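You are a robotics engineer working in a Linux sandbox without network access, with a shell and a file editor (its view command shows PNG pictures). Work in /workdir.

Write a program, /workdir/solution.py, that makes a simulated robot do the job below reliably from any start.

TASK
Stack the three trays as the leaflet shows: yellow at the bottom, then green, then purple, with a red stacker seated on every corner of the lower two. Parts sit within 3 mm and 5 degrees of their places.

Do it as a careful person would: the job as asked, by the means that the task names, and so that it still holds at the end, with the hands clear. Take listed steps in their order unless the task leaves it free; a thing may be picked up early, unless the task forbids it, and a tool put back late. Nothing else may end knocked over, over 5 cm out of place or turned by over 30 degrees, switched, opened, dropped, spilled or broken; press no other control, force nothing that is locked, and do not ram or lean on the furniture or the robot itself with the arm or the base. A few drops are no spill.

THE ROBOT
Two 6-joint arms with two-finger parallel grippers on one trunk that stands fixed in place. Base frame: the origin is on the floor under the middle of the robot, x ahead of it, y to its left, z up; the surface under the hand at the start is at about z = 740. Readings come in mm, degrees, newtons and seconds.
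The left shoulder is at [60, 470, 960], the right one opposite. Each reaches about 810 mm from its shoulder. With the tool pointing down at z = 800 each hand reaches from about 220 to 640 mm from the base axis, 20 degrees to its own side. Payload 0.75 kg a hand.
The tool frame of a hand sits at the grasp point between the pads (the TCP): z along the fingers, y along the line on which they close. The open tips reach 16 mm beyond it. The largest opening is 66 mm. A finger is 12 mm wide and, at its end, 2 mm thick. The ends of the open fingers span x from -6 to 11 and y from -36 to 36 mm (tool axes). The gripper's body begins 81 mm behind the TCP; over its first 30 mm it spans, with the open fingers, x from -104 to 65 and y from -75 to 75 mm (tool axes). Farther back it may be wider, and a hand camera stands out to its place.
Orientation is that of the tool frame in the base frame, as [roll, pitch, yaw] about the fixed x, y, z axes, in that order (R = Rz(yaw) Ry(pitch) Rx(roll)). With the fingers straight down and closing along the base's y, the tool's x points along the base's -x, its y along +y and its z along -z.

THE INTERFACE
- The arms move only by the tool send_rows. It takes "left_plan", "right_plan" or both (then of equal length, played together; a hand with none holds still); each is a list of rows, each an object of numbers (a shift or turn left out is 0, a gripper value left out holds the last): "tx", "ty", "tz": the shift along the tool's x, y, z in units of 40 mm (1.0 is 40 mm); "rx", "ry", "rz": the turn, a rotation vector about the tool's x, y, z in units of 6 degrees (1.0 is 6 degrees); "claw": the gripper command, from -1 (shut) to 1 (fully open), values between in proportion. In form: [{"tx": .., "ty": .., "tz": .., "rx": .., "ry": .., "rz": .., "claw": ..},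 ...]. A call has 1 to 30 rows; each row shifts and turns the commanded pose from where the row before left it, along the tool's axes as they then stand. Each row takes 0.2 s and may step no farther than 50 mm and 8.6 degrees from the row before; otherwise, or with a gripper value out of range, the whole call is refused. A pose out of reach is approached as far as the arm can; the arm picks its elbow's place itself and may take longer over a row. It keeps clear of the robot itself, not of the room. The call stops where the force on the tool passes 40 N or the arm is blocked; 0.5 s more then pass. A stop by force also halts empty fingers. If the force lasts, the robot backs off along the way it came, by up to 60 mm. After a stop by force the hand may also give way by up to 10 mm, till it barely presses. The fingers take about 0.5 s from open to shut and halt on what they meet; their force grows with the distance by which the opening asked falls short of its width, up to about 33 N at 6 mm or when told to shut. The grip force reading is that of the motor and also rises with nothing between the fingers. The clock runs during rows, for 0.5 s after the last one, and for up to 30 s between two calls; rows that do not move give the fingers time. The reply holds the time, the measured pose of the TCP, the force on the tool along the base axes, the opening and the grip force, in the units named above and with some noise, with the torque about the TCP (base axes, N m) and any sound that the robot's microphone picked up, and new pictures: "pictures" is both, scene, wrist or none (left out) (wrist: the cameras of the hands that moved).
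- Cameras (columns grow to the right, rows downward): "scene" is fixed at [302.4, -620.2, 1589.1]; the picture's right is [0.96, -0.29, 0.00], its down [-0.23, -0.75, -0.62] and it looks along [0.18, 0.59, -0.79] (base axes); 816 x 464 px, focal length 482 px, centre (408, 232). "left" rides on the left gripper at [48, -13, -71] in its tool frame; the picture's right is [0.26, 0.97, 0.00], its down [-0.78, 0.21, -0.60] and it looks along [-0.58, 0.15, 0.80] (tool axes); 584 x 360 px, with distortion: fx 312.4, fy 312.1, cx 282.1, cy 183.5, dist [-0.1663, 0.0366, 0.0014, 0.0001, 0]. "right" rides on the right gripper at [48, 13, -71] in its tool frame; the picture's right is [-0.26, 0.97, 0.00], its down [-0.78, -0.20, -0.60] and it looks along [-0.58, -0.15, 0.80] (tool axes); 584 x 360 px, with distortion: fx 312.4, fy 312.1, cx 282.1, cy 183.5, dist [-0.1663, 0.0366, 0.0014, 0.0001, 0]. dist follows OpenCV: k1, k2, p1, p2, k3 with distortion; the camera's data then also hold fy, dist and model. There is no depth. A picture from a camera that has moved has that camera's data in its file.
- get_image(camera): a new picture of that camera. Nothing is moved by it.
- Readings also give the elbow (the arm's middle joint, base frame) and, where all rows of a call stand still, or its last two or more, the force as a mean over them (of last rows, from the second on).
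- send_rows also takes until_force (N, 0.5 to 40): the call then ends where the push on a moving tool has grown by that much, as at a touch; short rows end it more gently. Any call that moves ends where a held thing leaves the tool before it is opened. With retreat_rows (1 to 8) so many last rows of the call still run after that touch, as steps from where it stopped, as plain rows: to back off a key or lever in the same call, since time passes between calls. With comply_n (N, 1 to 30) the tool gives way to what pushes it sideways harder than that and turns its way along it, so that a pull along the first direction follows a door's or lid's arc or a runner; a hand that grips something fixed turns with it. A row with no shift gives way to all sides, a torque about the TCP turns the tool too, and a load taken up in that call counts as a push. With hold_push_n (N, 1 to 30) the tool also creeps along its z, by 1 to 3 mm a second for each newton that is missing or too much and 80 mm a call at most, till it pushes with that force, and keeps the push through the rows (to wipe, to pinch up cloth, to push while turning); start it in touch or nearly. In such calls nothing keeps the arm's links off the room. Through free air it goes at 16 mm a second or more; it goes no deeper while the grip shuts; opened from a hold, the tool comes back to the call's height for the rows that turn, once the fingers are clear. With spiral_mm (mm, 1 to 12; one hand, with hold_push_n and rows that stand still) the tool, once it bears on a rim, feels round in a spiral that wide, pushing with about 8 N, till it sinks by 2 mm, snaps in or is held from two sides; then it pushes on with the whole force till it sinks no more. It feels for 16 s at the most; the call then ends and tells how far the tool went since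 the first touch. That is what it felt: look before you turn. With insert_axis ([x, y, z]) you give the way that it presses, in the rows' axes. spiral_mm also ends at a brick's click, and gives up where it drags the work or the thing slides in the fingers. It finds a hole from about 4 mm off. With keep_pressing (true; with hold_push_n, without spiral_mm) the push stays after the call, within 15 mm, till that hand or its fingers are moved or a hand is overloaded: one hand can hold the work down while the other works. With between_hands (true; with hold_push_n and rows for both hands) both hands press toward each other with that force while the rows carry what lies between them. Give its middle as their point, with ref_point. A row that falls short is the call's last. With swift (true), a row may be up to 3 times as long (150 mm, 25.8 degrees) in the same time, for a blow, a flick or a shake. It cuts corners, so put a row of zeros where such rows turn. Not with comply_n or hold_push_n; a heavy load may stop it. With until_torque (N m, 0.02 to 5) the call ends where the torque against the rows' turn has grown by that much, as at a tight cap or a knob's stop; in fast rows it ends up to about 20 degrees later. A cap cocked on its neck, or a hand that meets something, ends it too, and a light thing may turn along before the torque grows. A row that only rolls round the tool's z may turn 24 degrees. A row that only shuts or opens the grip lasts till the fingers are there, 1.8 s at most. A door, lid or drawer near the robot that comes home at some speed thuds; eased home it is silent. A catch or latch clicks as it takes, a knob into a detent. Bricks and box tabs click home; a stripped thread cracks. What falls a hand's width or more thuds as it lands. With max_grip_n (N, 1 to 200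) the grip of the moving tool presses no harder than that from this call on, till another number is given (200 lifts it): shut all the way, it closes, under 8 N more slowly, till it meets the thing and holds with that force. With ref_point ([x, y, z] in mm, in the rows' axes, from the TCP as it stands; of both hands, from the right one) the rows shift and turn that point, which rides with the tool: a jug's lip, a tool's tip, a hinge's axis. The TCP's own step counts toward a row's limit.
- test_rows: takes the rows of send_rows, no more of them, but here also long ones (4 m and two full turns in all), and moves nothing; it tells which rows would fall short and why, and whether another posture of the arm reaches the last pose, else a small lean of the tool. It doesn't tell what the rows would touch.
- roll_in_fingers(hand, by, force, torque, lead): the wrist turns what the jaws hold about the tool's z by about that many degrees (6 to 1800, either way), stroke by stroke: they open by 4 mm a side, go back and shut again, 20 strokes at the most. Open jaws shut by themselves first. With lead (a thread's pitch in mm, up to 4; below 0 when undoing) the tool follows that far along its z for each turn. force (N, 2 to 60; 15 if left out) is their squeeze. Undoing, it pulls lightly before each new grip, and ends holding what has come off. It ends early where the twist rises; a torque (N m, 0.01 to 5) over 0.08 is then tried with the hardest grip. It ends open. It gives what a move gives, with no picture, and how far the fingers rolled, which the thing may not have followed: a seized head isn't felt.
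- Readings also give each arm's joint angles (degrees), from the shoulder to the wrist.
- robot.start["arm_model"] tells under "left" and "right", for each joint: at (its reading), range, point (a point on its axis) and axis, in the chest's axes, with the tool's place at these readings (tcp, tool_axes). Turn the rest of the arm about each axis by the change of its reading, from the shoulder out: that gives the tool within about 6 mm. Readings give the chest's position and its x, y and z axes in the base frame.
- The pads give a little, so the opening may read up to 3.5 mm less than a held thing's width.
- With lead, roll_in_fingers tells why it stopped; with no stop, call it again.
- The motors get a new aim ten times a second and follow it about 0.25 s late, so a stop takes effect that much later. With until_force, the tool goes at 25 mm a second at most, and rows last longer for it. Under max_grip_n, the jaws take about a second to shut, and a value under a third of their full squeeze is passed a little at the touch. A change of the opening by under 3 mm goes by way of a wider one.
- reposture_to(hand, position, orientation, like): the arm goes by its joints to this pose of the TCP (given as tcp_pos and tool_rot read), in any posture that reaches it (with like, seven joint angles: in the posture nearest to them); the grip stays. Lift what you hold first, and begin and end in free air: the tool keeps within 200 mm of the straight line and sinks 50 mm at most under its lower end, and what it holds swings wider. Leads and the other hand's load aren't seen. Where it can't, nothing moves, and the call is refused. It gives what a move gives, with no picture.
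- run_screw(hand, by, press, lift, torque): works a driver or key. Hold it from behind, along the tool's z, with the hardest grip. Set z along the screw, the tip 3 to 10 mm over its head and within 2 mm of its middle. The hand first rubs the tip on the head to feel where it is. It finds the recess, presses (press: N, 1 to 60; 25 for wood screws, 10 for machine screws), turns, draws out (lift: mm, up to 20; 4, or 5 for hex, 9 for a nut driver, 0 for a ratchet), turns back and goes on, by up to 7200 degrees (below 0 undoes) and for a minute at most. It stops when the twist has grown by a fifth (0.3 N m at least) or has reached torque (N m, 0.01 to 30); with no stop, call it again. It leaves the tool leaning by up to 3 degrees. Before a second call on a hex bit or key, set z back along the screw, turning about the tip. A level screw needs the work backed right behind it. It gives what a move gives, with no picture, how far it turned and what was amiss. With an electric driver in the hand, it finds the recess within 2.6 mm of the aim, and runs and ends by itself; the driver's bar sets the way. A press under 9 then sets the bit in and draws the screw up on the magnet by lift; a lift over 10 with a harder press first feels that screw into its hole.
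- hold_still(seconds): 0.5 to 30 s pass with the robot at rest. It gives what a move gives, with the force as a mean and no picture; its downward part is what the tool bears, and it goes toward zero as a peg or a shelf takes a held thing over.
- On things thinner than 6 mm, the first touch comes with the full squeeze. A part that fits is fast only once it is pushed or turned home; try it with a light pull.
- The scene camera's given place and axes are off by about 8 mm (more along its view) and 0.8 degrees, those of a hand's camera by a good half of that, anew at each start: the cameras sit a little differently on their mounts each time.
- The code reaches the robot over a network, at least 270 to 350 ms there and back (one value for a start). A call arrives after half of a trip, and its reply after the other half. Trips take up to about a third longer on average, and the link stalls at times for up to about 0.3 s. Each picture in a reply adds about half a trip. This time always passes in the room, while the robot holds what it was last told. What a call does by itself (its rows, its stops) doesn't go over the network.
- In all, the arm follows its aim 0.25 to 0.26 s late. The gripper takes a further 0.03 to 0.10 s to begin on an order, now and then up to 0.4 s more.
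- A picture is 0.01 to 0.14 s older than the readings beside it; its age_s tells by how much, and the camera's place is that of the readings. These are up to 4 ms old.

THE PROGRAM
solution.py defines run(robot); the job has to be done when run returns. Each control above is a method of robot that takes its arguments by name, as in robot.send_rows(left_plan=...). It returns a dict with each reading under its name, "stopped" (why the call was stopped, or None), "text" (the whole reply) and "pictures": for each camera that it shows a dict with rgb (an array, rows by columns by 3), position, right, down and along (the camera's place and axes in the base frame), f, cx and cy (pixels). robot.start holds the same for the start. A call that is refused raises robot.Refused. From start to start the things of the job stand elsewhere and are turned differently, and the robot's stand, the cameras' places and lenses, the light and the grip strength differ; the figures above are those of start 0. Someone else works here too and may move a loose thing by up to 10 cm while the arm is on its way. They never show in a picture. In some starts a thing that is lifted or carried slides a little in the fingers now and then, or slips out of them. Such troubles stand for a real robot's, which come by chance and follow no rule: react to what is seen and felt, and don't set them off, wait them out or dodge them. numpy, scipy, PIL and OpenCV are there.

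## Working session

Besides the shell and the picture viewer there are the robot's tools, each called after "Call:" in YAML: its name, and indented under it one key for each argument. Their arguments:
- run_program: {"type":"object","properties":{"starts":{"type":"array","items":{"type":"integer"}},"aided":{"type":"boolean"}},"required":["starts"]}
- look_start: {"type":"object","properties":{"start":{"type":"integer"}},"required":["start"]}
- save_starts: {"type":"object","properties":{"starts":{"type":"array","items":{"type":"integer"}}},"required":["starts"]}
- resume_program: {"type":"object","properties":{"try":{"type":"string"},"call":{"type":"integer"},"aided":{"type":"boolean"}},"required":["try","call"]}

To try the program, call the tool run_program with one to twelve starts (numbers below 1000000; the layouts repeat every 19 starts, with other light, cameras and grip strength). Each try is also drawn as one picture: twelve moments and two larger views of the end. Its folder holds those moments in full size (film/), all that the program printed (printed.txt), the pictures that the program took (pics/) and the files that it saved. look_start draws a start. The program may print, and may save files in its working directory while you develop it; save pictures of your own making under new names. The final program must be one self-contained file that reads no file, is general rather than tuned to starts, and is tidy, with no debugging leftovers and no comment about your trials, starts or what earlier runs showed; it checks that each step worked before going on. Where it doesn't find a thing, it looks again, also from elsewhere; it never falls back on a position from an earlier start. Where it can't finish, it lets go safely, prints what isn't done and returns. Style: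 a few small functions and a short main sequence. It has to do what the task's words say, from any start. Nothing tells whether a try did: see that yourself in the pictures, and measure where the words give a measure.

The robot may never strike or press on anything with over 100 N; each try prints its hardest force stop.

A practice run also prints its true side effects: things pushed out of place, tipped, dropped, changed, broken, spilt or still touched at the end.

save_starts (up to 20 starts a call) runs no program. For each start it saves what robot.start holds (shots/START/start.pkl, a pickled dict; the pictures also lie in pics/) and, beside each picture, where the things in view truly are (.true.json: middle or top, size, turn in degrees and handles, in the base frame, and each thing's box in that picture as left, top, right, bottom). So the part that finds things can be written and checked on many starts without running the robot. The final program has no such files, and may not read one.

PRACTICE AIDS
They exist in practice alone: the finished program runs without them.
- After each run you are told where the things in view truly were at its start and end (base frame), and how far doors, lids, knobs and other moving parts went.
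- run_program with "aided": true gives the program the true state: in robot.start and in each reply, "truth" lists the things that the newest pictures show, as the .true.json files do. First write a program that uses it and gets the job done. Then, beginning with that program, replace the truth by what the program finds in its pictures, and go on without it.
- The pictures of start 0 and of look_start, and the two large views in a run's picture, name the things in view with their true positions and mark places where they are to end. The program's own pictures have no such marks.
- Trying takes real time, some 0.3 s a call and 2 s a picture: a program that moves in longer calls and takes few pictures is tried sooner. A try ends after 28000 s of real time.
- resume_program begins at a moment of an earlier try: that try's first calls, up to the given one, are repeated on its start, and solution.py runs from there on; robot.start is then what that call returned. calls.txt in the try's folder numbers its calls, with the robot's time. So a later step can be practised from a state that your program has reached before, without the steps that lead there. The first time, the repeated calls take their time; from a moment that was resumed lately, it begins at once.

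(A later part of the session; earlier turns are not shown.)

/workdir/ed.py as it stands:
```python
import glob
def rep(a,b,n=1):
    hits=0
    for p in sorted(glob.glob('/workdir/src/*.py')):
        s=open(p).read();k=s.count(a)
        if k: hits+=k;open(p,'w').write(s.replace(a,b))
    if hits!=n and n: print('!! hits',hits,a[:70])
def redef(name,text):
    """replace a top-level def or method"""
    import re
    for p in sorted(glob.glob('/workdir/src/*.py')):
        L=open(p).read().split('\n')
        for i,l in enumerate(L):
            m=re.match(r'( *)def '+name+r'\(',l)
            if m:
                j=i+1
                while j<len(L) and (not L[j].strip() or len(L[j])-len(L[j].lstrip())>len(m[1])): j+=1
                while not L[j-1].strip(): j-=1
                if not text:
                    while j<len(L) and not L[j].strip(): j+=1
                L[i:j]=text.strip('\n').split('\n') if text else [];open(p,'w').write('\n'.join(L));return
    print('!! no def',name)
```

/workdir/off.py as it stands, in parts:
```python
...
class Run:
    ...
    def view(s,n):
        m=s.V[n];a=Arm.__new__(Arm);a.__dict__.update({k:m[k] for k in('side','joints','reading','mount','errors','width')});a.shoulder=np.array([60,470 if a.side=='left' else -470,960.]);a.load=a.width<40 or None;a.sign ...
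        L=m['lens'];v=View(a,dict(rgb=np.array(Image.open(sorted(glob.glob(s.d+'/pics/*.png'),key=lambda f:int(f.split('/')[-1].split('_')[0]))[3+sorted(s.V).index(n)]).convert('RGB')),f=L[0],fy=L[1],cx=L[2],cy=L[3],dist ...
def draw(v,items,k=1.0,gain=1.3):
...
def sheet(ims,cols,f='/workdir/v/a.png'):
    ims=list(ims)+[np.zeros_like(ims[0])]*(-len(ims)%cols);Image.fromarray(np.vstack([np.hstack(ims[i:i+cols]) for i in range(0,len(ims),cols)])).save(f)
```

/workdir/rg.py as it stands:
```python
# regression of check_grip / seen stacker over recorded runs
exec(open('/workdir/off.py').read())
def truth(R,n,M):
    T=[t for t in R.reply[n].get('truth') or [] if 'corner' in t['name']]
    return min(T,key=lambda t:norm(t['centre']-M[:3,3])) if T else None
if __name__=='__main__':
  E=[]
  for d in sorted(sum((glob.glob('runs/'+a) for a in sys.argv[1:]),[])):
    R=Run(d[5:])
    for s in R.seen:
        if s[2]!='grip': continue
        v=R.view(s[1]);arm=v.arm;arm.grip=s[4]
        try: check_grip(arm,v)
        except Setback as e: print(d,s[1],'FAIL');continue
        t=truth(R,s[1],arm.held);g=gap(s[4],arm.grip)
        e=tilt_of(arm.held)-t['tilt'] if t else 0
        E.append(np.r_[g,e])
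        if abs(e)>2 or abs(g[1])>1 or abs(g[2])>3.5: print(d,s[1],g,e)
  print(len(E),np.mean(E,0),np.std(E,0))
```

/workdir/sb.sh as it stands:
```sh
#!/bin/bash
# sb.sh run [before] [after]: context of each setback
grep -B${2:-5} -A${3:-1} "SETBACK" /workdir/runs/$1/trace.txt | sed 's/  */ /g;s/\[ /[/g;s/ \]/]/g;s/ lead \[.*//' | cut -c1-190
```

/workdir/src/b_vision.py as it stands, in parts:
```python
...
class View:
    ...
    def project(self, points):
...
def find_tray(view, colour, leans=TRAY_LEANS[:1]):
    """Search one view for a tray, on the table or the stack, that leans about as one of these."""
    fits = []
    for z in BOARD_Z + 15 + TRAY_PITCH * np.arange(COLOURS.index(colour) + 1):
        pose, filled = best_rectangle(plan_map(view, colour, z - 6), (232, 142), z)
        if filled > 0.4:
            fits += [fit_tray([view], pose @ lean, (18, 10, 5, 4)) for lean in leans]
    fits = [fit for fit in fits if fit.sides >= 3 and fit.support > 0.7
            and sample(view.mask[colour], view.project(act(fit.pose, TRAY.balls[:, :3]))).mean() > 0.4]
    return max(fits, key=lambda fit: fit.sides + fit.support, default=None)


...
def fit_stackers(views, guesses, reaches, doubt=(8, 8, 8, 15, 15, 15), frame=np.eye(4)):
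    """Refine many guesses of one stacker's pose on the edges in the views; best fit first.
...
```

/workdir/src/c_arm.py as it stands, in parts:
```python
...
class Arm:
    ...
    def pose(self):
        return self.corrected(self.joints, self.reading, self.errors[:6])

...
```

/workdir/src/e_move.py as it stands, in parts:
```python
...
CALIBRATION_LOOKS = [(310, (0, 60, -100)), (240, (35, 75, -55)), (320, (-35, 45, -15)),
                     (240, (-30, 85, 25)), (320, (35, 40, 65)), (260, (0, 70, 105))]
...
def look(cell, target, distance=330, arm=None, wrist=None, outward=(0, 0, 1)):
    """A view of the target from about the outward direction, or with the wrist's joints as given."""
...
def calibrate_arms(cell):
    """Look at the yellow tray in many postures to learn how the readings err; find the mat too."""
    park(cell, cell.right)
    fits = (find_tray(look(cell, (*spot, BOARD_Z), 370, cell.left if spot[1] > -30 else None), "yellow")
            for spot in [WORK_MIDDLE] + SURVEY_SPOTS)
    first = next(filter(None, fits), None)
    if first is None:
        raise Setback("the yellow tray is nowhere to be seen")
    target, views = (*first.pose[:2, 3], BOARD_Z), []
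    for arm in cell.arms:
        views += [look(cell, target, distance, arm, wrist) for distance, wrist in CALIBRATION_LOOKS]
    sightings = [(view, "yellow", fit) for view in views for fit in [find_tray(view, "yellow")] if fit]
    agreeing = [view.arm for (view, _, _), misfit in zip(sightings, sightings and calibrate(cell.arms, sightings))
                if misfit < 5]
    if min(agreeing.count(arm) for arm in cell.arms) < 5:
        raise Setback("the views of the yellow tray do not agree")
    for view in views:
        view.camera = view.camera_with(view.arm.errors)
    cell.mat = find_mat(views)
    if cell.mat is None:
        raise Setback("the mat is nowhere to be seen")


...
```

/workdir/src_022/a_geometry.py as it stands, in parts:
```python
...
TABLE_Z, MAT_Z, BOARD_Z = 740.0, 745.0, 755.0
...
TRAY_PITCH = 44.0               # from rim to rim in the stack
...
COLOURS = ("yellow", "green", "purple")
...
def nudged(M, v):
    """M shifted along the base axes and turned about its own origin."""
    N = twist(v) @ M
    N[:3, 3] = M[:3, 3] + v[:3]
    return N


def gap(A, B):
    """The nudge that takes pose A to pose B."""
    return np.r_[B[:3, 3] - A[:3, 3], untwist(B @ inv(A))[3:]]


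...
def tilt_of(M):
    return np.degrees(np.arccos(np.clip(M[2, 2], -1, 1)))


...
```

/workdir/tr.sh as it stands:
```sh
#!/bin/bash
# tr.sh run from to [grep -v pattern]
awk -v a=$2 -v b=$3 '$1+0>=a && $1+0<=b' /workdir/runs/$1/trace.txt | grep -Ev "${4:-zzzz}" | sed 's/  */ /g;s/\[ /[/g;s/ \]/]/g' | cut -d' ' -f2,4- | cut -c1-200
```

```bash
cd /workdir && python3 - <<'X'
from ed import *
rep('for z in BOARD_Z + 15 + TRAY_PITCH * np.arange(COLOURS.index(colour) + 1):','for z in BOARD_Z + np.arange(-5, 30 + TRAY_PITCH * COLOURS.index(colour), 17):')
rep('''        views += [look(cell, target, distance, arm, wrist) for distance, wrist in CALIBRATION_LOOKS]
''','''        views += [look(cell, target, distance, arm, (roll, bend, spin + 25 * (cell.surveys % 3 - 1)))
                  for distance, (roll, bend, spin) in CALIBRATION_LOOKS]
''')
X
for s in 30 34 35 44 53; do echo "== $s"; ./sb.sh 024_start$s 5 1 | cut -c1-160; done; head -c 700 t11.py; echo; head -c 500 rg2.py; echo; head -c 600 t15.py
```

```text
== 30
 71 144.0 sink 2.8
 72 145.3 fingers 0 2.8
 73 147.6 line [0.1 -0.4 -3.9 0.3 0.3 -0.3]
 73 147.6 SET_DOWN
 74 151.1 STOPPED stopped in row 13 (right hand): the held thing left the tool; the commanded pose is now the measured one
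 75 152.1 SETBACK stopped in row 13 (right hand): the held thing left the tool; the commanded pose is now the measured one
 75 152.1 RECOVER
--
 174 339.6 seen yellow tray [536.1 -16.8 764.4] y90.5 t0.8 [-1. -0.7 -0.2 0.1 -0. -0.7] sides 4 sup 1.00 | err [-1. 2.3 -0.6] y-90.0 t0
 174 339.6 sits True [-0.1 0.6 0.4 0.2 0.3 0.2] sup 0.60 sc 22
 174 339.6 seat_stacker ok
 174 339.6 PICK right stacker [571.3 -253.7 773.9] y128.5 t0.7 tool [573.3 -252.2 781.9] y-141.5 t179.3 to [399. -71. 761.5] y160.0 t0.0 False
 175 345.4 travel right [23 49 54 1 77 -16] [1.3 -0.1 -0.2 -0.1 0. -0.1]
 176 346.5 SETBACK the stacker is not where it should be
 176 346.5 seen stacker None sup 0.00 sc -242 
== 34
 100 198.1 seen yellow tray [501.4 -17.9 765.] y91.7 t0.2 [-0.8 -0.5 0.1 0.1 0.1 -0.3] sides 3 sup 1.00 | err [-5.6 2.2 -0.] y-89.0 t0
 100 198.1 sits True [-0. 0.4 0.1 0.2 0.3 0.3] sup 0.66 sc 22
 100 198.1 seat_stacker ok
 100 198.1 PICK right stacker [550.1 -364. 777.5] y46.8 t0.2 tool [551.8 -362.2 785.5] y-133.2 t179.8 to [364. -16. 761.5] y60.0 t0.0 False
 101 203.9 travel right [12 36 76 0 67 -35] [-1.1 1.1 -1.1 0.2 0.3 -0.1]
 102 205.0 SETBACK the stacker is not where it should be
 102 205.0 seen stacker None sup 0.00 sc -211 
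--
 243 460.8 step [-1. -1.5 -1.7 -0.3 0.4 -0.]
 244 462.4 line [-0.8 -0.9 -1.4 0.1 -0. -0.3]
 245 463.9 sink -1.5
 246 465.1 fingers 0 2.7
 247 467.4 line [1.8 -1.8 4.2 0. -0.4 0.1]
 247 467.4 SETBACK the green tray is not held fast
 247 467.4 RECOVER
 248 468.5 STOPPED stopped in row 1 (left hand): the held thing left the tool; the commanded pose is now the measured one
 249 469.5 SETBACK stopped in row 1 (left hand): the held thing left the tool; the commanded pose is now the measured one
 252 473.0 fingers 12 12.0
--
 373 689.0 sink [-0.3 0.9 11.5 -0.5 0.6 0.]
 374 692.1 STIR [0.1 1.2 11.4 -0.4 0.4 -0.4] 1.5
 375 695.2 STIR [0.1 1. 11.2 -0.7 0.4 -0.1] 2.5
 376 696.6 sink [0.9 0.8 10.7 -0.7 0.2 0.]
 377 698.7 line [0.2 1.2 -1.5 0.2 0.3 -0.1]
 377 698.7 SETBACK the stacker does not go onto the rim
 377 698.7 RECOVER
== 35
 74 150.4 sink 2.6
 75 151.8 fingers 0 2.8
 76 154.3 line [-1. 0.8 -2.7 0.4 0.2 0.3]
 76 154.3 SET_DOWN
 77 156.6 STOPPED stopped in row 7 (left hand): the held thing left the tool; the commanded pose is now the measured one
 78 157.8 SETBACK stopped in row 7 (left hand): the held thing left the tool; the commanded pose is now the measured one
 78 157.8 RECOVER
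--
 440 866.1 step [-0.5 -0.3 -2.2 0.3 0.1 -0.]
 441 867.9 line [0.6 1.3 -0.2 0.1 -0.1 0.1]
 443 871.1 sink 2.5
 444 872.4 fingers 0 2.8
 445 874.7 line [0.3 0.3 -1. -0.2 0. 0.1]
 445 874.7 SETBACK the purple tray is not held fast
 445 874.7 RECOVER
== 44
 98 191.2 seen yellow tray [507.4 -44.5 765.] y-86.0 t0.3 [-0.6 -0. 0.1 0.2 -0. 0.1] sides 3 sup 1.00 | err [4.3 -1.4 0.] y-86.0 t0
 98 191.2 sits True [-0.7 -0.2 0.3 -0. 0.3 -0.4] sup 0.68 sc 31
 98 191.2 seat_stacker ok
 98 191.2 PICK right stacker [547.2 -330.3 776.] y3.3 t0.2 tool [549.7 -330.2 784.] y-176.7 t179.8 to [371. -43. 761.5] y60.0 t0.0 False
 99 197.8 travel right [16 38 74 0 68 12] [-0.7 1.4 1.4 0. -0.1 -0.1]
 100 198.8 SETBACK the stacker is not where it should be
 100 198.8 seen stacker None sup 0.00 sc -225 
== 53
 85 162.8 set_down ok
 86 166.5 travel right [53 46 38 -23 80 -130] [-1.1 0.5 -2.2 -0.1 0.1 -0.]
 87 167.5 seen yellow tray [504.8 -20.5 764.4] y92.4 t0.2 [-3.2 -0.5 -0.6 0.2 -0.1 0.4] sides 4 sup 1.00 | err [-1.2 -0.4 -0.6] y-88.0 t0
 87 167.5 PICK right stacker [376.2 -317. 776.4] y-74.4 t1.0 tool [381.4 -315.7 782.8] y-164.0 t157.2 to [571.6 -125.2 776.8] y92.4 t0.2 True
 88 173.8 travel right [23 31 92 4 80 6] [-2.2 -1.9 0.1 0. 0.5 0.1]
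 89 174.8 SETBACK the stacker is not where it should be
 89 174.8 seen stacker None sup 0.00 sc -215 
# features of the seat check over recorded runs
exec(open('/workdir/rg.py').read().split("if __name__")[0])
def sil(v,P): return np.any([v.outline(act(P,np.array(list(product(*b.T))))) for b in STACKER_BLOCKS],0)
rows=[]
for d in sorted(sum((glob.glob('runs/'+a) for a in sys.argv[1:]),[])):
    R=Run(d[5:])
    for s in R.seen:
        if s[2]!='seat': continue
        v=R.view(s[1]);seat=s[3];t=truth(R,s[1],seat)
        k=v.lens[0]/apart(seat,v.camera);S=sil(v,seat);U=S|sil(v,shift(z=-44)@seat) if seat[2,3]>800 else S
        din=cv2.distanceTransform(S.astype('u1'),cv2.DIST_L2,3)/k;dout=cv2.distanceTransform((~S).astype('u1'),cv2.DIST_L2,3)/k
        food=v.outline(act(seat,np.array([(-9,
# chained regression of check_grip over recorded runs
exec(open('/workdir/rg.py').read().split("if __name")[0])
F=fit_stackers;log=[]
def fit_stackers(*a,**k):
    r=F(*a,**k);log.append(f'{r[0].support:.2f}/{r[0].score:.0f}');return r
E=[];W=[];S=[]
for d in sorted(sum((glob.glob('runs/'+a) for a in sys.argv[1:]),[])):
    R=Run(d[5:]);prev=None
    for s in R.seen:
        if s[2]=='stacker': prev=None
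        if s[2]!='grip': continue
        v=R.view(s[1]);arm=v.arm;arm.grip=g0=s[4] if prev 
# survey regression: old/new locate_stacker
exec(open('/workdir/rg.py').read().split("if __name")[0])
def aligned(view, pose):
    seen = fit_stackers([view], [pose], (4, 3, 2), (1, 1, 1, 0.1, 0.1, 0.1))[0].pose
    view = copy(view)
    view.camera = shift(*(pose - seen)[:3, 3]) @ view.camera
    return view
def good(f,t):
    if t is None or norm(t['centre']-f.pose[:3,3])>22: return 'none'
    if abs(tilt_of(f.pose)-t['tilt'])>12: return 'TILT'
    if t['tilt']<40 and abs((yaw_of(f.pose)-t['yaw']+180)%360-180)>12: return 'YAW'
    return 'ok'
rows=[]
for d in sorted(sum((glob.glob('runs/'+a)
```

```bash
cd /workdir && cat t18.py; python3 t18.py '024*' | cut -c1-220
```

```text
# all tray grips
import dev,glob,sys,re,numpy as np
rows=[]
for d in sorted(sum((glob.glob('runs/'+a) for a in sys.argv[1:]),[])):
    R={r[1]:r[3] for r in dev.records(d) if r[0]=='reply'};L=open(d+'/trace.txt').read().split('\n')
    for i,l in enumerate(L):
        if 'PICK' in l and 'tray' in l:
            side=l.split('PICK ')[1].split()[0];t=re.findall(r' t([\d.]+)',l);sk=ez=None
            for m in L[i+1:i+20]:
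                if 'SETBACK' in m: break
                if '| err' in m: ez=m.split('| err')[1].split(']')[0].split()[-1]
                if 'sink' in m: sk=m.split('sink')[1].split()[0];lead=m.split('[')[1].split()[1]
                if 'fingers 0' in m:
                    n=int(m.split()[0]);W=[];F=R[n][side+'_grip_force']
                    while n in R and R[n][side+'_gripper_width']<9 and (not W or W[-1]>0): W.append(R[n][side+'_gripper_width']);n+=1
                    W=[w for k,w in enumerate(W) if k==0 or w!=W[k-1]]
                    rows.append((round(F),d[-2:],l.split()[0],f'tilt {float(t[0]):.0f} lean {180-float(t[1]):.0f} sink {sk} lead {lead} ez {ez}',*W));break
for r in sorted(rows):
    if r[0]<30 or r[-1]==0: print(*r)
22 30 115 tilt 0 lean 24 sink 3.4 lead 0.2 ez -0.1 2.8 3.0 2.8
22 30 131 tilt 0 lean 32 sink 3.9 lead 0.4 ez 0.1 2.8 3.0 2.8
22 30 313 tilt 1 lean 17 sink 2.9 lead 0.7 ez -1.5 2.8 3.0 3.2 3.0
22 30 475 tilt 2 lean 24 sink 0.3 lead -0.2 ez 1. 2.8 3.0 3.2 3.0
22 30 64 tilt 0 lean 40 sink 2.8 lead 0.2 ez -0.5 2.8 3.0 0.0
26 25 195 tilt 0 lean 24 sink 2.4 lead 0.5 ez 0.7 2.6 2.9
26 25 352 tilt 1 lean 23 sink 1.8 lead 0.6 ez 0.2 2.6 2.9
26 25 66 tilt 0 lean 0 sink 1.7 lead 0.4 ez -0.1 2.6
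26 34 238 tilt 0 lean 8 sink -1.5 lead -0.3 ez 2. 2.7 0.0
26 34 290 tilt 1 lean 15 sink 0.5 lead 0. ez 0.5 2.7 2.9
26 34 554 tilt 0 lean 16 sink -0.7 lead -0.2 ez 1.8 2.7 2.9
26 34 63 tilt 0 lean 8 sink 1.2 lead -0.2 ez 0.4 2.7 2.9 2.7
26 35 119 tilt 0 lean 16 sink 2.5 lead -0.1 ez 1.5 2.8
26 35 262 tilt 0 lean 8 sink 2.8 lead 0.6 ez 1. 2.8
26 35 436 tilt 0 lean 8 sink 2.5 lead 0.7 ez -0.1 2.8 4.4 5.5 3.6 2.8
26 35 494 tilt 0 lean 8 sink 2.6 lead 1. ez 0.6 2.8
26 35 65 tilt 0 lean 16 sink 2.6 lead 0. ez 1.4 2.8 0.0
28 53 254 tilt 0 lean 16 sink 3.0 lead 0.7 ez -0.5 2.8
28 53 408 tilt 0 lean 16 sink 2.9 lead 1.1 ez -0.7 2.8
28 53 69 tilt 1 lean 8 sink 1.2 lead -0.4 ez 0.6 2.8
```

```bash
cd /workdir && cat x_grip.py; cat runs/023_start35/printed.txt | cut -c1-200 | head -40
```

```text
def run(robot):
    import sys,os;sys.path.insert(0,'/workdir');import dev
    cv2.setNumThreads(1);np.set_printoptions(precision=1,suppress=True)
    st=os.getcwd().split('start')[-1];cell=Cell(robot)
    for r in dev.records('/workdir/runs/022_start'+st):
        if r[0]=='view': getattr(cell,r[2]['side']).errors=r[2]['errors']
    x,y={'30':(431,276),'35':(436,307)}[st];arm=cell.left;out=open('out.txt','w',buffering=1)
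    def rel():
        r=arm.send([{"tz":0}],pictures="wrist");v=View(arm,r['pictures']['left']);t=[t for t in r['truth'] if 'berry' in t['name']][0]
        f=fit_tray(v,arm.held,(14,8,5,4),(4,4,4,10,10,3));p=inv(f.pose)@arm.pose@[2.5,0,16,1]
        return f"[w{arm.width} d{-p[2]:.1f} t{t['tilt']}]"
    for lean,flip,presses in [(0,0,(.2,.5)),(16,0,(.2,.5)),(-16,0,(.2,.5)),(16,0,(.5,1.5)),(-16,0,(.5,1.5)),(8,0,(.5,1.5)),(-8,0,(.5,1.5)),(0,0,(.5,1.5))]:
        o=[lean,presses]
        try:
            P=spot_tray([look(cell,(x,y,BOARD_Z),330,arm)],'purple',TRAY_LEANS).pose;P=facing(P,turn(2,90))
            th=Thing('purple tray',TRAY,P)
            gs=[shift(y=RIM[1])@turn(2,f)@shift(z=abs(lean)/12-10)@pinch(lean,0) for f in(0,180)]
            g=min(gs,key=lambda g:abs(posture(arm,P@g)[5]-60));tool=P@g
            go_to(cell,arm,tool@shift(z=-65),posture(arm,tool),opening=66)
            P=seen_pose(arm.view(),th,P,LYING_DOUBT);tool=P@g
            arm.line(tool@shift(z=-25),opening=12);arm.settle(tool@shift(z=-25),ROUGH);arm.line(tool,10);arm.settle(tool,ROUGH,2)
            arm.sink(tool[2,3]-(3 if presses[0]<.3 else 12),presses=presses);o.append(f'dz{arm.pose[2,3]-tool[2,3]:.1f} lead{(arm.aim-arm.joints)[1]:.1f}')
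            arm.fingers(0);arm.load,arm.grip=th,inv(g);o.append(rel())
            arm.line(shift(z=25)@P,5);o.append(rel())
            robot.hold_still(seconds=8);o.append(rel())
            for pace in(10,28):
                arm.line(shift(z=85)@P,pace);arm.line(shift(z=25)@P,pace);o.append(rel())
            arm.line(shift(z=3)@P,8);let_go(arm,12)
        except Setback as e:
            o.append(str(e)[:60]);arm.send([{"tz":0}]);cell.right.anchor();let_go(arm,12)
        print(*o,file=out)
```

```bash
cd /workdir; (timeout 560 python3 rg2.py '024_start[345][0459]' 024_start53 > v/rg2.txt 2>&1 &) ; timeout 560 python3 t15.py '024_start[245]*' 024_start34 > v/t15.txt 2>&1; tail -15 v/t15.txt | cut -c1-200; tail -15 v/rg2.txt | cut -c1-200; ./tr.sh 024_start34 318 378 'travel|step|line' | cut -c1-150
```

```text
24_start25 64 [ 417. -499.  762.] 0 TILT 0.52 8 ok 0.74 60
24_start34 142 [ 467. -508.  758.] 90 ok 0.62 4 ok 0.63 5
24_start44 64 [753. -60. 815.] 90 none 0.5 3 none 0.55 3
24_start49 63 [821.  49. 765.] 0 none 0.62 2 none 0.66 1
24_start53 63 [750. -66. 794.] 90 none 0.78 0 none 0.79 1
69 [[ 0.52  4.    0.63  5.  ]
 [ 0.63  8.95  0.64 18.55]
 [ 0.67 30.    0.69 30.5 ]
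 [ 0.74 58.5   0.75 59.5 ]]
24_start34 324 [ 0.4 -1.1  2.5  1.7  8.   2.8] 8.5 ['0.49/16', '0.64/30', '0.76/46'] 33.3
24_start34 326 [ 0.1 -0.  -0.6  0.2 -0.2 -0.3] -4.4 ['0.66/42', '0.67/42', '0.78/48'] 33.3
24_start34 334 [ 0.   0.2 -0.3 -0.2  0.1  0.3] -4.5 ['0.69/39', '0.62/49', '0.72/43'] 33.3
24_start34 336 [-1.7  0.1  2.7  0.1 -0.  -0.1] -4.7 ['0.65/35', '0.66/37', '0.65/36'] 33.3
24_start34 347 [-0.1 -0.   0.1  0.   0.  -0. ] -5.7 ['0.67/37', '0.67/37', '0.67/38'] 33.3
24_start34 349 [-0.  -0.  -0.   0.1 -0.  -0.1] -5.1 ['0.63/35', '0.64/35', '0.68/41'] 33.3
24_start34 363 [-0.   0.   0.1 -0.1 -0.1  0.1] -5.6 ['0.70/41', '0.70/41', '0.70/41'] 33.3
24_start34 365 [-0.   0.  -0.2  0.1  0.  -0. ] -5.0 ['0.67/40', '0.67/40', '0.71/43'] 33.3
24_start53 289 [ 0.7  0.   1.1 -0.2  6.2  0.2] -4.9 ['0.49/29', '0.57/39', '0.64/44'] 33.4
215 [0.49 0.97 1.44 2.35 4.96] [1.2  0.27 1.61 0.2  1.2  0.26 1.36] [33.3 33.3 33.4 33.4 33.4 33.6] [0.61 0.64 0.68 0.82]
319 fingers 0 33.3
321 grip [343.2 -450.4 801.8] y-59.7 t90.0 [0.9 -0.5 -1.7 -0.2 -0.5 0.1] ['0.78/49', '0.79/54', '0.79/54'] | err [-3.8 -0.4 -0.2] y-60.0 t90
321 SEAT_STACKER
324 grip [520.3 -122.8 865.5] y91.0 t8.1 [0.8 -0.4 2. -0.2 8.3 0.5] ['0.46/13', '0.63/28', '0.71/38'] | err [-3.7 2.2 0.5] y91.0 t0
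324 seen green tray [499.4 -18.2 809.1] y91.6 t0.1 [-1. 0.3 -0.2 0.1 0. 0.1] sides 3 sup 0.92 | err [-5.6 1.8 0.1] y-89.0 t0
326 grip [565.5 -121.6 839.5] y91.6 t0.8 [0.1 -0.1 -0.5 0. -0.1 0.2] ['0.62/34', '0.62/34', '0.73/43'] | err [-3.5 2.4 0.5] y92.0 t8
326 seen green tray [499.2 -18.4 809.] y91.6 t0.1 [-0.2 -0.2 -0. 0. 0. -0.] sides 2 sup 0.98 | err [-5.8 1.6 0.] y-89.0 t0
328 sink [1.1 0.4 11.3 -0.4 0.1 -0.1] lead [-0.2 0.5 -0.2 0.3 -0.1 -0.3]
329 STIR [1.9 0.7 11.4 -0.7 0.1 0.1] 1.5
330 STIR [0.9 0.2 10.9 -0.8 0.3 -0.3] 2.5
331 sink [1. 0. 10.8 -1. 0.3 -0.2] lead [0. 1.1 0.2 0.4 0.1 -0.4]
334 grip [523. -125.6 861.8] y91.1 t0.5 [-0. 0.2 -0.4 -0.1 -0.2 0.4] ['0.69/40', '0.68/40', '0.69/43'] | err [-4. 2.4 0.8] y91.0 t7
334 seen green tray [499.2 -18.4 809.] y91.6 t0.1 [-1.2 0.1 -0.3 0.1 -0. 0.1] sides 3 sup 0.98 | err [-5.8 1.6 -0.] y-89.0 t0
336 grip [566.9 -122.7 834.7] y91.3 t0.8 [-1.8 0.1 3.2 0. 0.1 0.2] ['0.70/41', '0.70/41', '0.70/41'] | err [-3.1 2.3 0.7] y92.0 t8
336 seen green tray [499.2 -18.6 809.] y91.6 t0.1 [0. -0.2 -0. 0. 0. -0.] sides 2 sup 0.95 | err [-5.8 1.4 -0.] y-89.0 t0
341 sink [0.2 -0.2 11.4 -0.7 -0.3 -0.5] lead [0.2 0.6 -0.2 -0.1 0.1 -0.2]
342 STIR [0.9 0.8 11.5 -0.8 -0.4 -0.4] 1.5
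343 STIR [0.5 0.8 11.5 -1.1 -0.4 -0.3] 2.5
344 sink [1. 1. 11.2 -1.2 -0.4 -0.2] lead [0.1 0.9 0.3 0.3 0.1 -0.]
347 grip [525.1 -127.7 860.9] y91.3 t0.2 [0. -0. -0.1 0.1 0. 0.] ['0.70/40', '0.70/40', '0.67/35'] | err [-3.9 1.3 -0.1] y92.0 t8
347 seen green tray [499.4 -18. 808.8] y91.7 t0.1 [-1. 0.6 -0.5 0.1 -0. 0.2] sides 3 sup 0.95 | err [-6.6 2. -0.2] y-89.0 t0
349 grip [566.4 -121.9 837.] y91.8 t0.6 [-0. -0. -0. 0.1 0.1 -0.] ['0.64/35', '0.60/45', '0.66/36'] | err [-3.6 2.1 -0.] y93.0 t8
349 seen green tray [499.4 -18.3 808.8] y91.7 t0.1 [-0. -0.3 -0. 0. 0. -0.] sides 2 sup 0.90 | err [-6.6 1.7 -0.2] y-89.0 t0
357 sink [0.2 1.8 11.4 -0.2 0.1 0.2] lead [0. 0.3 -0.3 -0.2 0.1 0.2]
358 STIR [0.9 1.9 11.7 -0.7 -0.1 0.3] 1.5
359 STIR [0.5 0.8 11.4 -1.1 -0. 0.3] 2.5
360 sink [0.7 0.9 11.3 -1. -0. 0.3] lead [-0.1 1.1 0.1 0.4 0.4 -0.3]
363 grip [524.2 -124.1 861.9] y91.4 t0.2 [0. 0. 0. 0.1 0. 0.1] ['0.69/38', '0.70/41', '0.71/41'] | err [-3.8 1.9 0.9] y92.0 t8
363 seen green tray [499.6 -18.4 809.1] y91.7 t0.1 [-0.7 0.2 -0.2 0.1 -0. 0.2] sides 3 sup 0.97 | err [-6.4 1.6 0.1] y-89.0 t0
365 grip [568.3 -120.1 839.7] y92.0 t1.1 [0. -0. 0. 0.1 0. 0.1] ['0.69/40', '0.69/40', '0.74/47'] | err [-3.7 1.9 -0.3] y93.0 t8
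365 seen green tray [499.4 -18.6 809.1] y91.7 t0.1 [-0.2 -0.2 -0. 0. 0. -0.] sides 2 sup 0.97 | err [-6.6 1.4 0.1] y-89.0 t0
373 sink [-0.3 0.9 11.5 -0.5 0.6 0.] lead [0.1 0.4 0.1 -0.4 -0.3 0.4]
374 STIR [0.1 1.2 11.4 -0.4 0.4 -0.4] 1.5
375 STIR [0.1 1. 11.2 -0.7 0.4 -0.1] 2.5
376 sink [0.9 0.8 10.7 -0.7 0.2 0.] lead [-0.1 1.1 0.2 0.6 0.1 -0.6]
377 SETBACK the stacker does not go onto the rim
377 RECOVER
```

```bash
cd /workdir && cat > t26.py <<'X'
exec(open('/workdir/off.py').read())
ims=[]
for d,ns in (('024_start34',(321,324,334)),('024_start53',(289,))):
    R=Run(d);g0=[s for s in R.seen if s[2]=='grip' and s[1]==ns[0]][0][4]
    for n in ns:
        v=R.view(n);s=[s for s in R.seen if s[2]=='grip' and s[1]==n][0];c=v.project(s[5][None,:3,3])[0]*2.2;x,y=np.maximum(c.astype(int)-200,0)
        if n==321: g0=inv(v.arm.pose)@s[5]
        ims.append(np.vstack([cv2.resize(draw(v,[('s',P)],k=2.2,gain=1.6)[y:y+400,x:x+400],(360,360)) for P in (None,v.arm.pose@g0,s[5])]))
sheet(ims,4)
X
python3 t26.py; ./tr.sh 024_start53 283 305 'travel|step|line' | cut -c1-150
```

```text
284 grip [344.5 -447.8 800.1] y-58.7 t83.5 [0.4 -0. 0.5 -0. 7.9 -0.1] ['0.49/-118', '0.81/-49', '0.87/-43'] | err [-2.5 -1.8 -1.9] y-59.0 t90
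284 SEAT_STACKER
287 grip [526.7 -126.3 867.1] y91.6 t0.3 [-0.1 -0.5 -0.5 -0.2 -0.1 0.5] ['0.70/39', '0.68/39', '0.69/50'] | err [-1.3 -0.3 1.1] y92.0 t6
287 seen green tray [499.8 -21.8 808.5] y91.9 t0.0 [-4.2 -1.3 -0.2 0. -0. -0.3] sides 3 sup 1.00 | err [-3.2 -0.7 -0.5] y-89.0 t0
289 grip [564.6 -124. 837.4] y92.0 t0.9 [-0. -0. -0.1 -0.1 -0.1 0.3] ['0.69/42', '0.71/43', '0.66/46'] | err [-1.4 0. 0.4] y92.0 t6
289 seen green tray [499.8 -22.1 808.4] y91.8 t0.0 [-0.1 -0.3 -0. 0. 0. -0.] sides 2 sup 1.00 | err [-3.2 -1. -0.6] y-89.0 t0
292 sink [1.6 -0.3 8. -0.1 0.1 -0.1] lead [-0.2 0.4 -0.8 0.2 0.2 -0.4]
293 STIR [0.8 -0.8 5. -0.4 0.3 -0.5] 1.5
294 sink [1.1 -0.8 2.8 -0.4 0.4 -0.1] lead [-0. 0.2 -0.7 0.3 0.5 -0.4]
296 fingers 50 50.3
298 seen green tray [499.1 -22.3 808.6] y91.5 t0.0 [-0.7 -0.6 0.1 -0.1 0. -0.4] sides 3 sup 1.00 | err [-2.9 -0.3 -0.4] y-89.0 t0
298 sits True [0.1 0.4 0.3 0.2 0.1 -0.3] sup 0.62 sc 35
298 seat_stacker ok
298 PICK right stacker [640.4 -338.6 756.5] y160.3 t89.5 tool [639.8 -338.4 771.7] y165.3 t168.3 to [368. -80. 757.] y-20.0 t90.0 False
300 seen stacker [639.6 -339. 757.2] y144.5 t89.5 [-0.9 -0.4 0.7 -0.1 0. -0.1] sup 0.63 sc 23 | err [-3.4 -1. 0.2] y109.0 t90
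303 fingers 0 33.4
305 grip [641.5 -339.1 801.1] y179.4 t89.9 [1.5 0.1 -0.1 0. 0.6 0.1] ['0.75/46', '0.76/52', '0.74/53'] | err [-2.5 -1.1 0.1] y-24.0 t90
305 SET_DOWN
```

View /workdir/v/a.png

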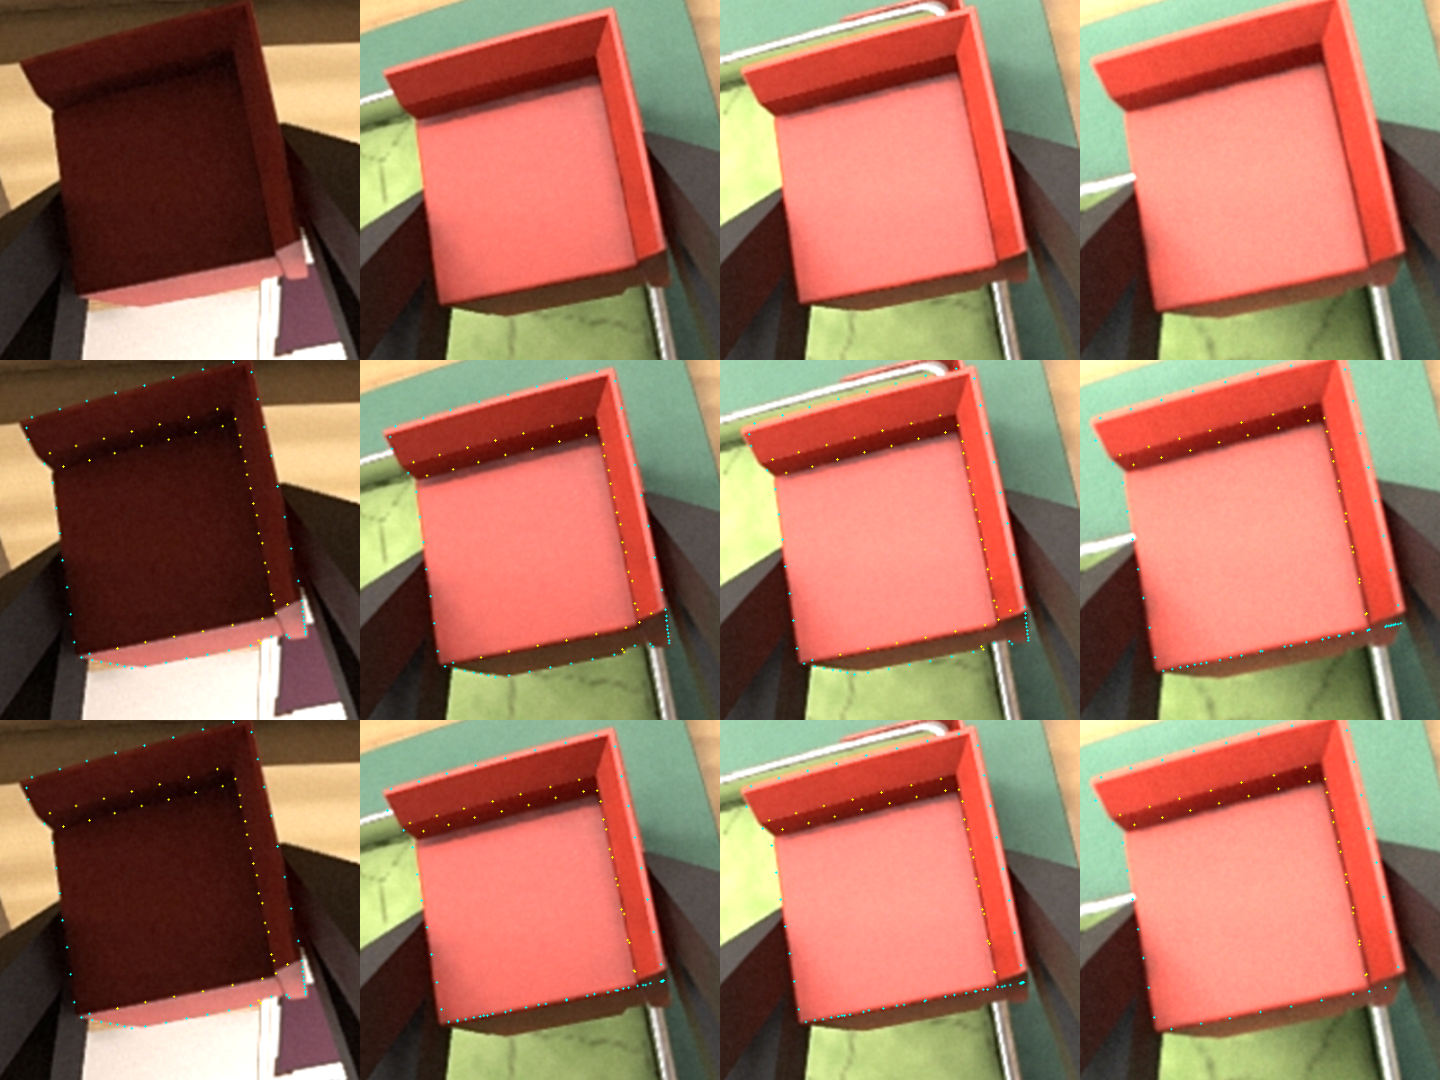

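```bash
cd /workdir && cat rg.py | head -20; cat > t27.py <<'X'
# grip hypotheses against true tilt
exec(open('/workdir/rg.py').read().split("if __name")[0])
import re
for d in sorted(glob.glob('runs/02[0124]*')):
    R=Run(d[5:]);T={int(l.split()[0]):l for l in open(d+'/trace.txt') if ' grip [' in l}
    for s in R.seen:
        if s[2]!='grip' or s[5] is None: continue
        g=gap(s[3],s[5])
        if norm(g[3:])<2.5: continue
        t=truth(R,s[1],s[5]);sc=[(float(a),int(b)) for a,b in re.findall(r"'([\d.]+)/(-?\d+)'",T[s[1]])]
        if t: print(d[6:8],d[-2:],s[1],f'rot {norm(g[3:]):.0f} gain {sc[1][1]-sc[0][1]} {sc[2][1]-sc[0][1]} sup {sc[0][0]} {sc[1][0]} | tilt before {tilt_of(s[3]):.0f} after {tilt_of(s[5]):.0f} true {t["tilt"]}')
X
python3 t27.py
```

```text
# regression of check_grip / seen stacker over recorded runs
exec(open('/workdir/off.py').read())
def truth(R,n,M):
    T=[t for t in R.reply[n].get('truth') or [] if 'corner' in t['name']]
    return min(T,key=lambda t:norm(t['centre']-M[:3,3])) if T else None
if __name__=='__main__':
  E=[]
  for d in sorted(sum((glob.glob('runs/'+a) for a in sys.argv[1:]),[])):
    R=Run(d[5:])
    for s in R.seen:
        if s[2]!='grip': continue
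        v=R.view(s[1]);arm=v.arm;arm.grip=s[4]
        try: check_grip(arm,v)
        except Setback as e: print(d,s[1],'FAIL');continue
        t=truth(R,s[1],arm.held);g=gap(s[4],arm.grip)
        e=tilt_of(arm.held)-t['tilt'] if t else 0
        E.append(np.r_[g,e])
        if abs(e)>2 or abs(g[1])>1 or abs(g[2])>3.5: print(d,s[1],g,e)
  print(len(E),np.mean(E,0),np.std(E,0))
20 t1 235 rot 4 gain 18 10 sup 0.73 0.82 | tilt before 1 after 4 true 0
20 t1 239 rot 4 gain 12 14 sup 0.84 0.92 | tilt before 0 after 4 true 4
20 t1 352 rot 22 gain 82 82 sup 0.46 0.81 | tilt before 22 after 0 true 0
20 t1 622 rot 3 gain 15 19 sup 0.85 0.89 | tilt before 0 after 3 true 2
20 14 438 rot 11 gain 6 105 sup 0.47 0.47 | tilt before 89 after 88 true 90
20 16 150 rot 3 gain 20 3 sup 0.9 0.92 | tilt before 0 after 3 true 1
20 16 436 rot 8 gain 4 46 sup 0.52 0.53 | tilt before 21 after 13 true 14
20 16 463 rot 14 gain -9 120 sup 0.18 0.3 | tilt before 1 after 3 true 1
20 t2 349 rot 6 gain 11 9 sup 0.82 0.89 | tilt before 1 after 6 true 5
20 t2 499 rot 3 gain 12 9 sup 0.79 0.92 | tilt before 1 after 4 true 4
20 t2 537 rot 24 gain 17 95 sup 0.4 0.5 | tilt before 90 after 88 true 90
20 t2 539 rot 3 gain 12 14 sup 0.85 0.87 | tilt before 1 after 3 true 3
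20 t8 501 rot 3 gain 12 12 sup 0.8 0.78 | tilt before 1 after 2 true 0
21 19 181 rot 3 gain 9 9 sup 0.82 0.84 | tilt before 1 after 2 true 1
21 19 186 rot 5 gain 15 12 sup 0.93 0.85 | tilt before 1 after 4 true 1
21 19 313 rot 3 gain 21 4 sup 0.93 0.93 | tilt before 0 after 3 true 0
21 22 171 rot 3 gain 27 29 sup 0.86 0.9 | tilt before 0 after 3 true 2
21 22 222 rot 3 gain 19 19 sup 0.79 0.84 | tilt before 0 after 3 true 3
21 25 633 rot 5 gain 56 56 sup 0.65 0.91 | tilt before 0 after 5 true 5
21 25 654 rot 3 gain 18 17 sup 0.9 0.94 | tilt before 90 after 87 true 87
21 26 99 rot 5 gain 19 15 sup 0.88 0.88 | tilt before 1 after 5 true 2
21 28 93 rot 3 gain 20 12 sup 0.79 0.83 | tilt before 0 after 3 true 0
21 28 132 rot 3 gain 28 29 sup 0.85 0.91 | tilt before 1 after 3 true 2
21 34 133 rot 5 gain 17 29 sup 0.51 0.73 | tilt before 0 after 5 true 4
21 34 284 rot 7 gain 33 33 sup 0.47 0.66 | tilt before 0 after 7 true 1
21 34 302 rot 4 gain 21 21 sup 0.83 0.81 | tilt before 90 after 85 true 86
21 34 319 rot 7 gain 15 35 sup 0.6 0.67 | tilt before 0 after 8 true 1
21 34 375 rot 8 gain 48 76 sup 0.42 0.54 | tilt before 90 after 89 true 93
21 34 428 rot 4 gain 47 34 sup 0.42 0.78 | tilt before 0 after 4 true 0
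22 20 148 rot 3 gain 11 11 sup 0.76 0.8 | tilt before 1 after 4 true 0
22 20 150 rot 4 gain 14 15 sup 0.78 0.88 | tilt before 0 after 4 true 4
22 20 260 rot 3 gain 20 20 sup 0.67 0.74 | tilt before 0 after 3 true 2
22 20 281 rot 5 gain 13 4 sup 0.77 0.8 | tilt before 1 after 3 true 1
22 20 286 rot 3 gain 19 -5 sup 0.73 0.79 | tilt before 1 after 4 true 3
22 21 154 rot 3 gain 20 22 sup 0.73 0.79 | tilt before 1 after 4 true 1
22 30 479 rot 3 gain 19 37 sup 0.58 0.61 | tilt before 2 after 1 true 0
22 30 518 rot 3 gain 13 13 sup 0.78 0.81 | tilt before 0 after 3 true 4
22 31 109 rot 6 gain 9 51 sup 0.5 0.53 | tilt before 22 after 17 true 17
22 31 123 rot 4 gain 14 3 sup 0.79 0.81 | tilt before 0 after 4 true 0
22 32 345 rot 6 gain 10 20 sup 0.79 0.85 | tilt before 2 after 4 true 1
22 35 649 rot 3 gain 12 13 sup 0.86 0.87 | tilt before 0 after 3 true 2
22 35 992 rot 25 gain 10 111 sup 0.21 0.29 | tilt before 91 after 90 true 90
22 37 99 rot 5 gain 15 25 sup 0.67 0.7 | tilt before 1 after 5 true 1
24 25 133 rot 5 gain 19 20 sup 0.76 0.88 | tilt before 0 after 5 true 4
24 30 363 rot 3 gain 21 37 sup 0.65 0.65 | tilt before 2 after 1 true 0
24 34 169 rot 7 gain 20 27 sup 0.59 0.77 | tilt before 1 after 6 true 5
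24 34 324 rot 8 gain 15 25 sup 0.46 0.63 | tilt before 0 after 8 true 0
24 34 384 rot 8 gain 62 51 sup 0.42 0.74 | tilt before 0 after 8 true 8
24 34 461 rot 5 gain 22 22 sup 0.75 0.74 | tilt before 90 after 85 true 86
24 35 333 rot 4 gain 17 18 sup 0.79 0.88 | tilt before 1 after 4 true 4
24 35 388 rot 4 gain 29 35 sup 0.43 0.69 | tilt before 90 after 94 true 93
24 49 166 rot 3 gain 13 6 sup 0.91 0.94 | tilt before 1 after 3 true 1
24 49 378 rot 3 gain 17 20 sup 0.61 0.7 | tilt before 1 after 3 true 2
24 53 284 rot 8 gain 69 75 sup 0.49 0.81 | tilt before 91 after 83 true 90
24 53 393 rot 13 gain 16 7 sup 0.83 0.66 | tilt before 89 after 76 true 90
24 53 395 rot 14 gain 40 0 sup 0.64 0.84 | tilt before 0 after 14 true 14
```

```bash
cd /workdir && cat > t28.py <<'X'
exec(open('/workdir/rg.py').read().split("if __name")[0])
cv2.setNumThreads(1)
def cg(arm,view,nom,H):
    fits=[];first=arm.grip.copy()
    if nom is not None: first[:3,:3]=nom[:3,:3]
    for g,axis,angles,doubt,handicap,needed in ((first,1,[0],(4,2,4,.4,.4,.4),0,.45),(arm.grip,1,range(-30,31,10),(8,2,8,.4,10,.4),H[0],.5),(arm.grip,2,range(-30,31,15),(8,8,8,10,10,10),H[1],.62)):
        fit=fit_stackers([view],[arm.pose@nudged(g,np.eye(6)[3+axis]*a) for a in angles],(7,5,3,2,1.5,1.2),doubt,arm.pose)[0]
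        if fit.support>needed: fits.append(fit._replace(score=fit.score-handicap))
    if fits: arm.grip=inv(arm.pose)@max(fits,key=lambda f:f.score).pose
    return bool(fits)
C=eval(sys.argv[1]);E=[[] for c in C];B=[[] for c in C]
for d in sorted(glob.glob('runs/02[124]*')):
    R=Run(d[5:]);G=None
    for s in R.seen:
        if s[2]=='stacker': G=None
        if s[2]!='grip': continue
        v=R.view(s[1]);arm=v.arm
        if G is None: G=[s[4]]*len(C);nom=s[4]
        for i,(useN,H) in enumerate(C):
            arm.grip=G[i];ok=cg(arm,v,nom if useN else None,H);G[i]=arm.grip;t=truth(R,s[1],arm.held)
            if not ok: B[i].append(f'F{d[-2:]}:{s[1]}')
            elif t and tilt_of(arm.held)<20:
                e=abs(tilt_of(arm.held)-t['tilt']);E[i].append(e)
                if e>3.5: B[i].append(f'{d[-2:]}:{s[1]}={e:.0f}')
for c,e,b in zip(C,E,B): print(c,len(e),np.percentile(e,(50,90,95,99)),*b)
X
(OMP_NUM_THREADS=1 python3 t28.py '[(0,(10,25)),(1,(20,35))]' > v/a.txt 2>&1 &); OMP_NUM_THREADS=1 python3 t28.py '[(1,(10,25)),(1,(35,50))]'; sleep 10; cat v/a.txt
```

```text
(1, (10, 25)) 748 [0.54 1.41 1.88 4.21] 34:286=5 34:317=5 34:319=5 20:148=4 F35:935 25:135=4 34:324=9 34:326=4 34:336=5 34:363=7 53:289=5
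(1, (35, 50)) 748 [0.53 1.32 1.68 3.04] 34:133=4 31:111=4 F35:935 25:135=4 34:169=4
(0, (10, 25)) 748 [0.55 1.43 2.12 4.78] 34:317=5 34:319=5 20:148=4 F35:935 34:324=9 34:326=4 34:334=5 34:336=5 34:347=6 34:349=5 34:363=6 34:365=5 53:289=5
(1, (20, 35)) 749 [0.53 1.28 1.59 2.83] 34:133=4 31:111=4 F35:935 25:135=4
```

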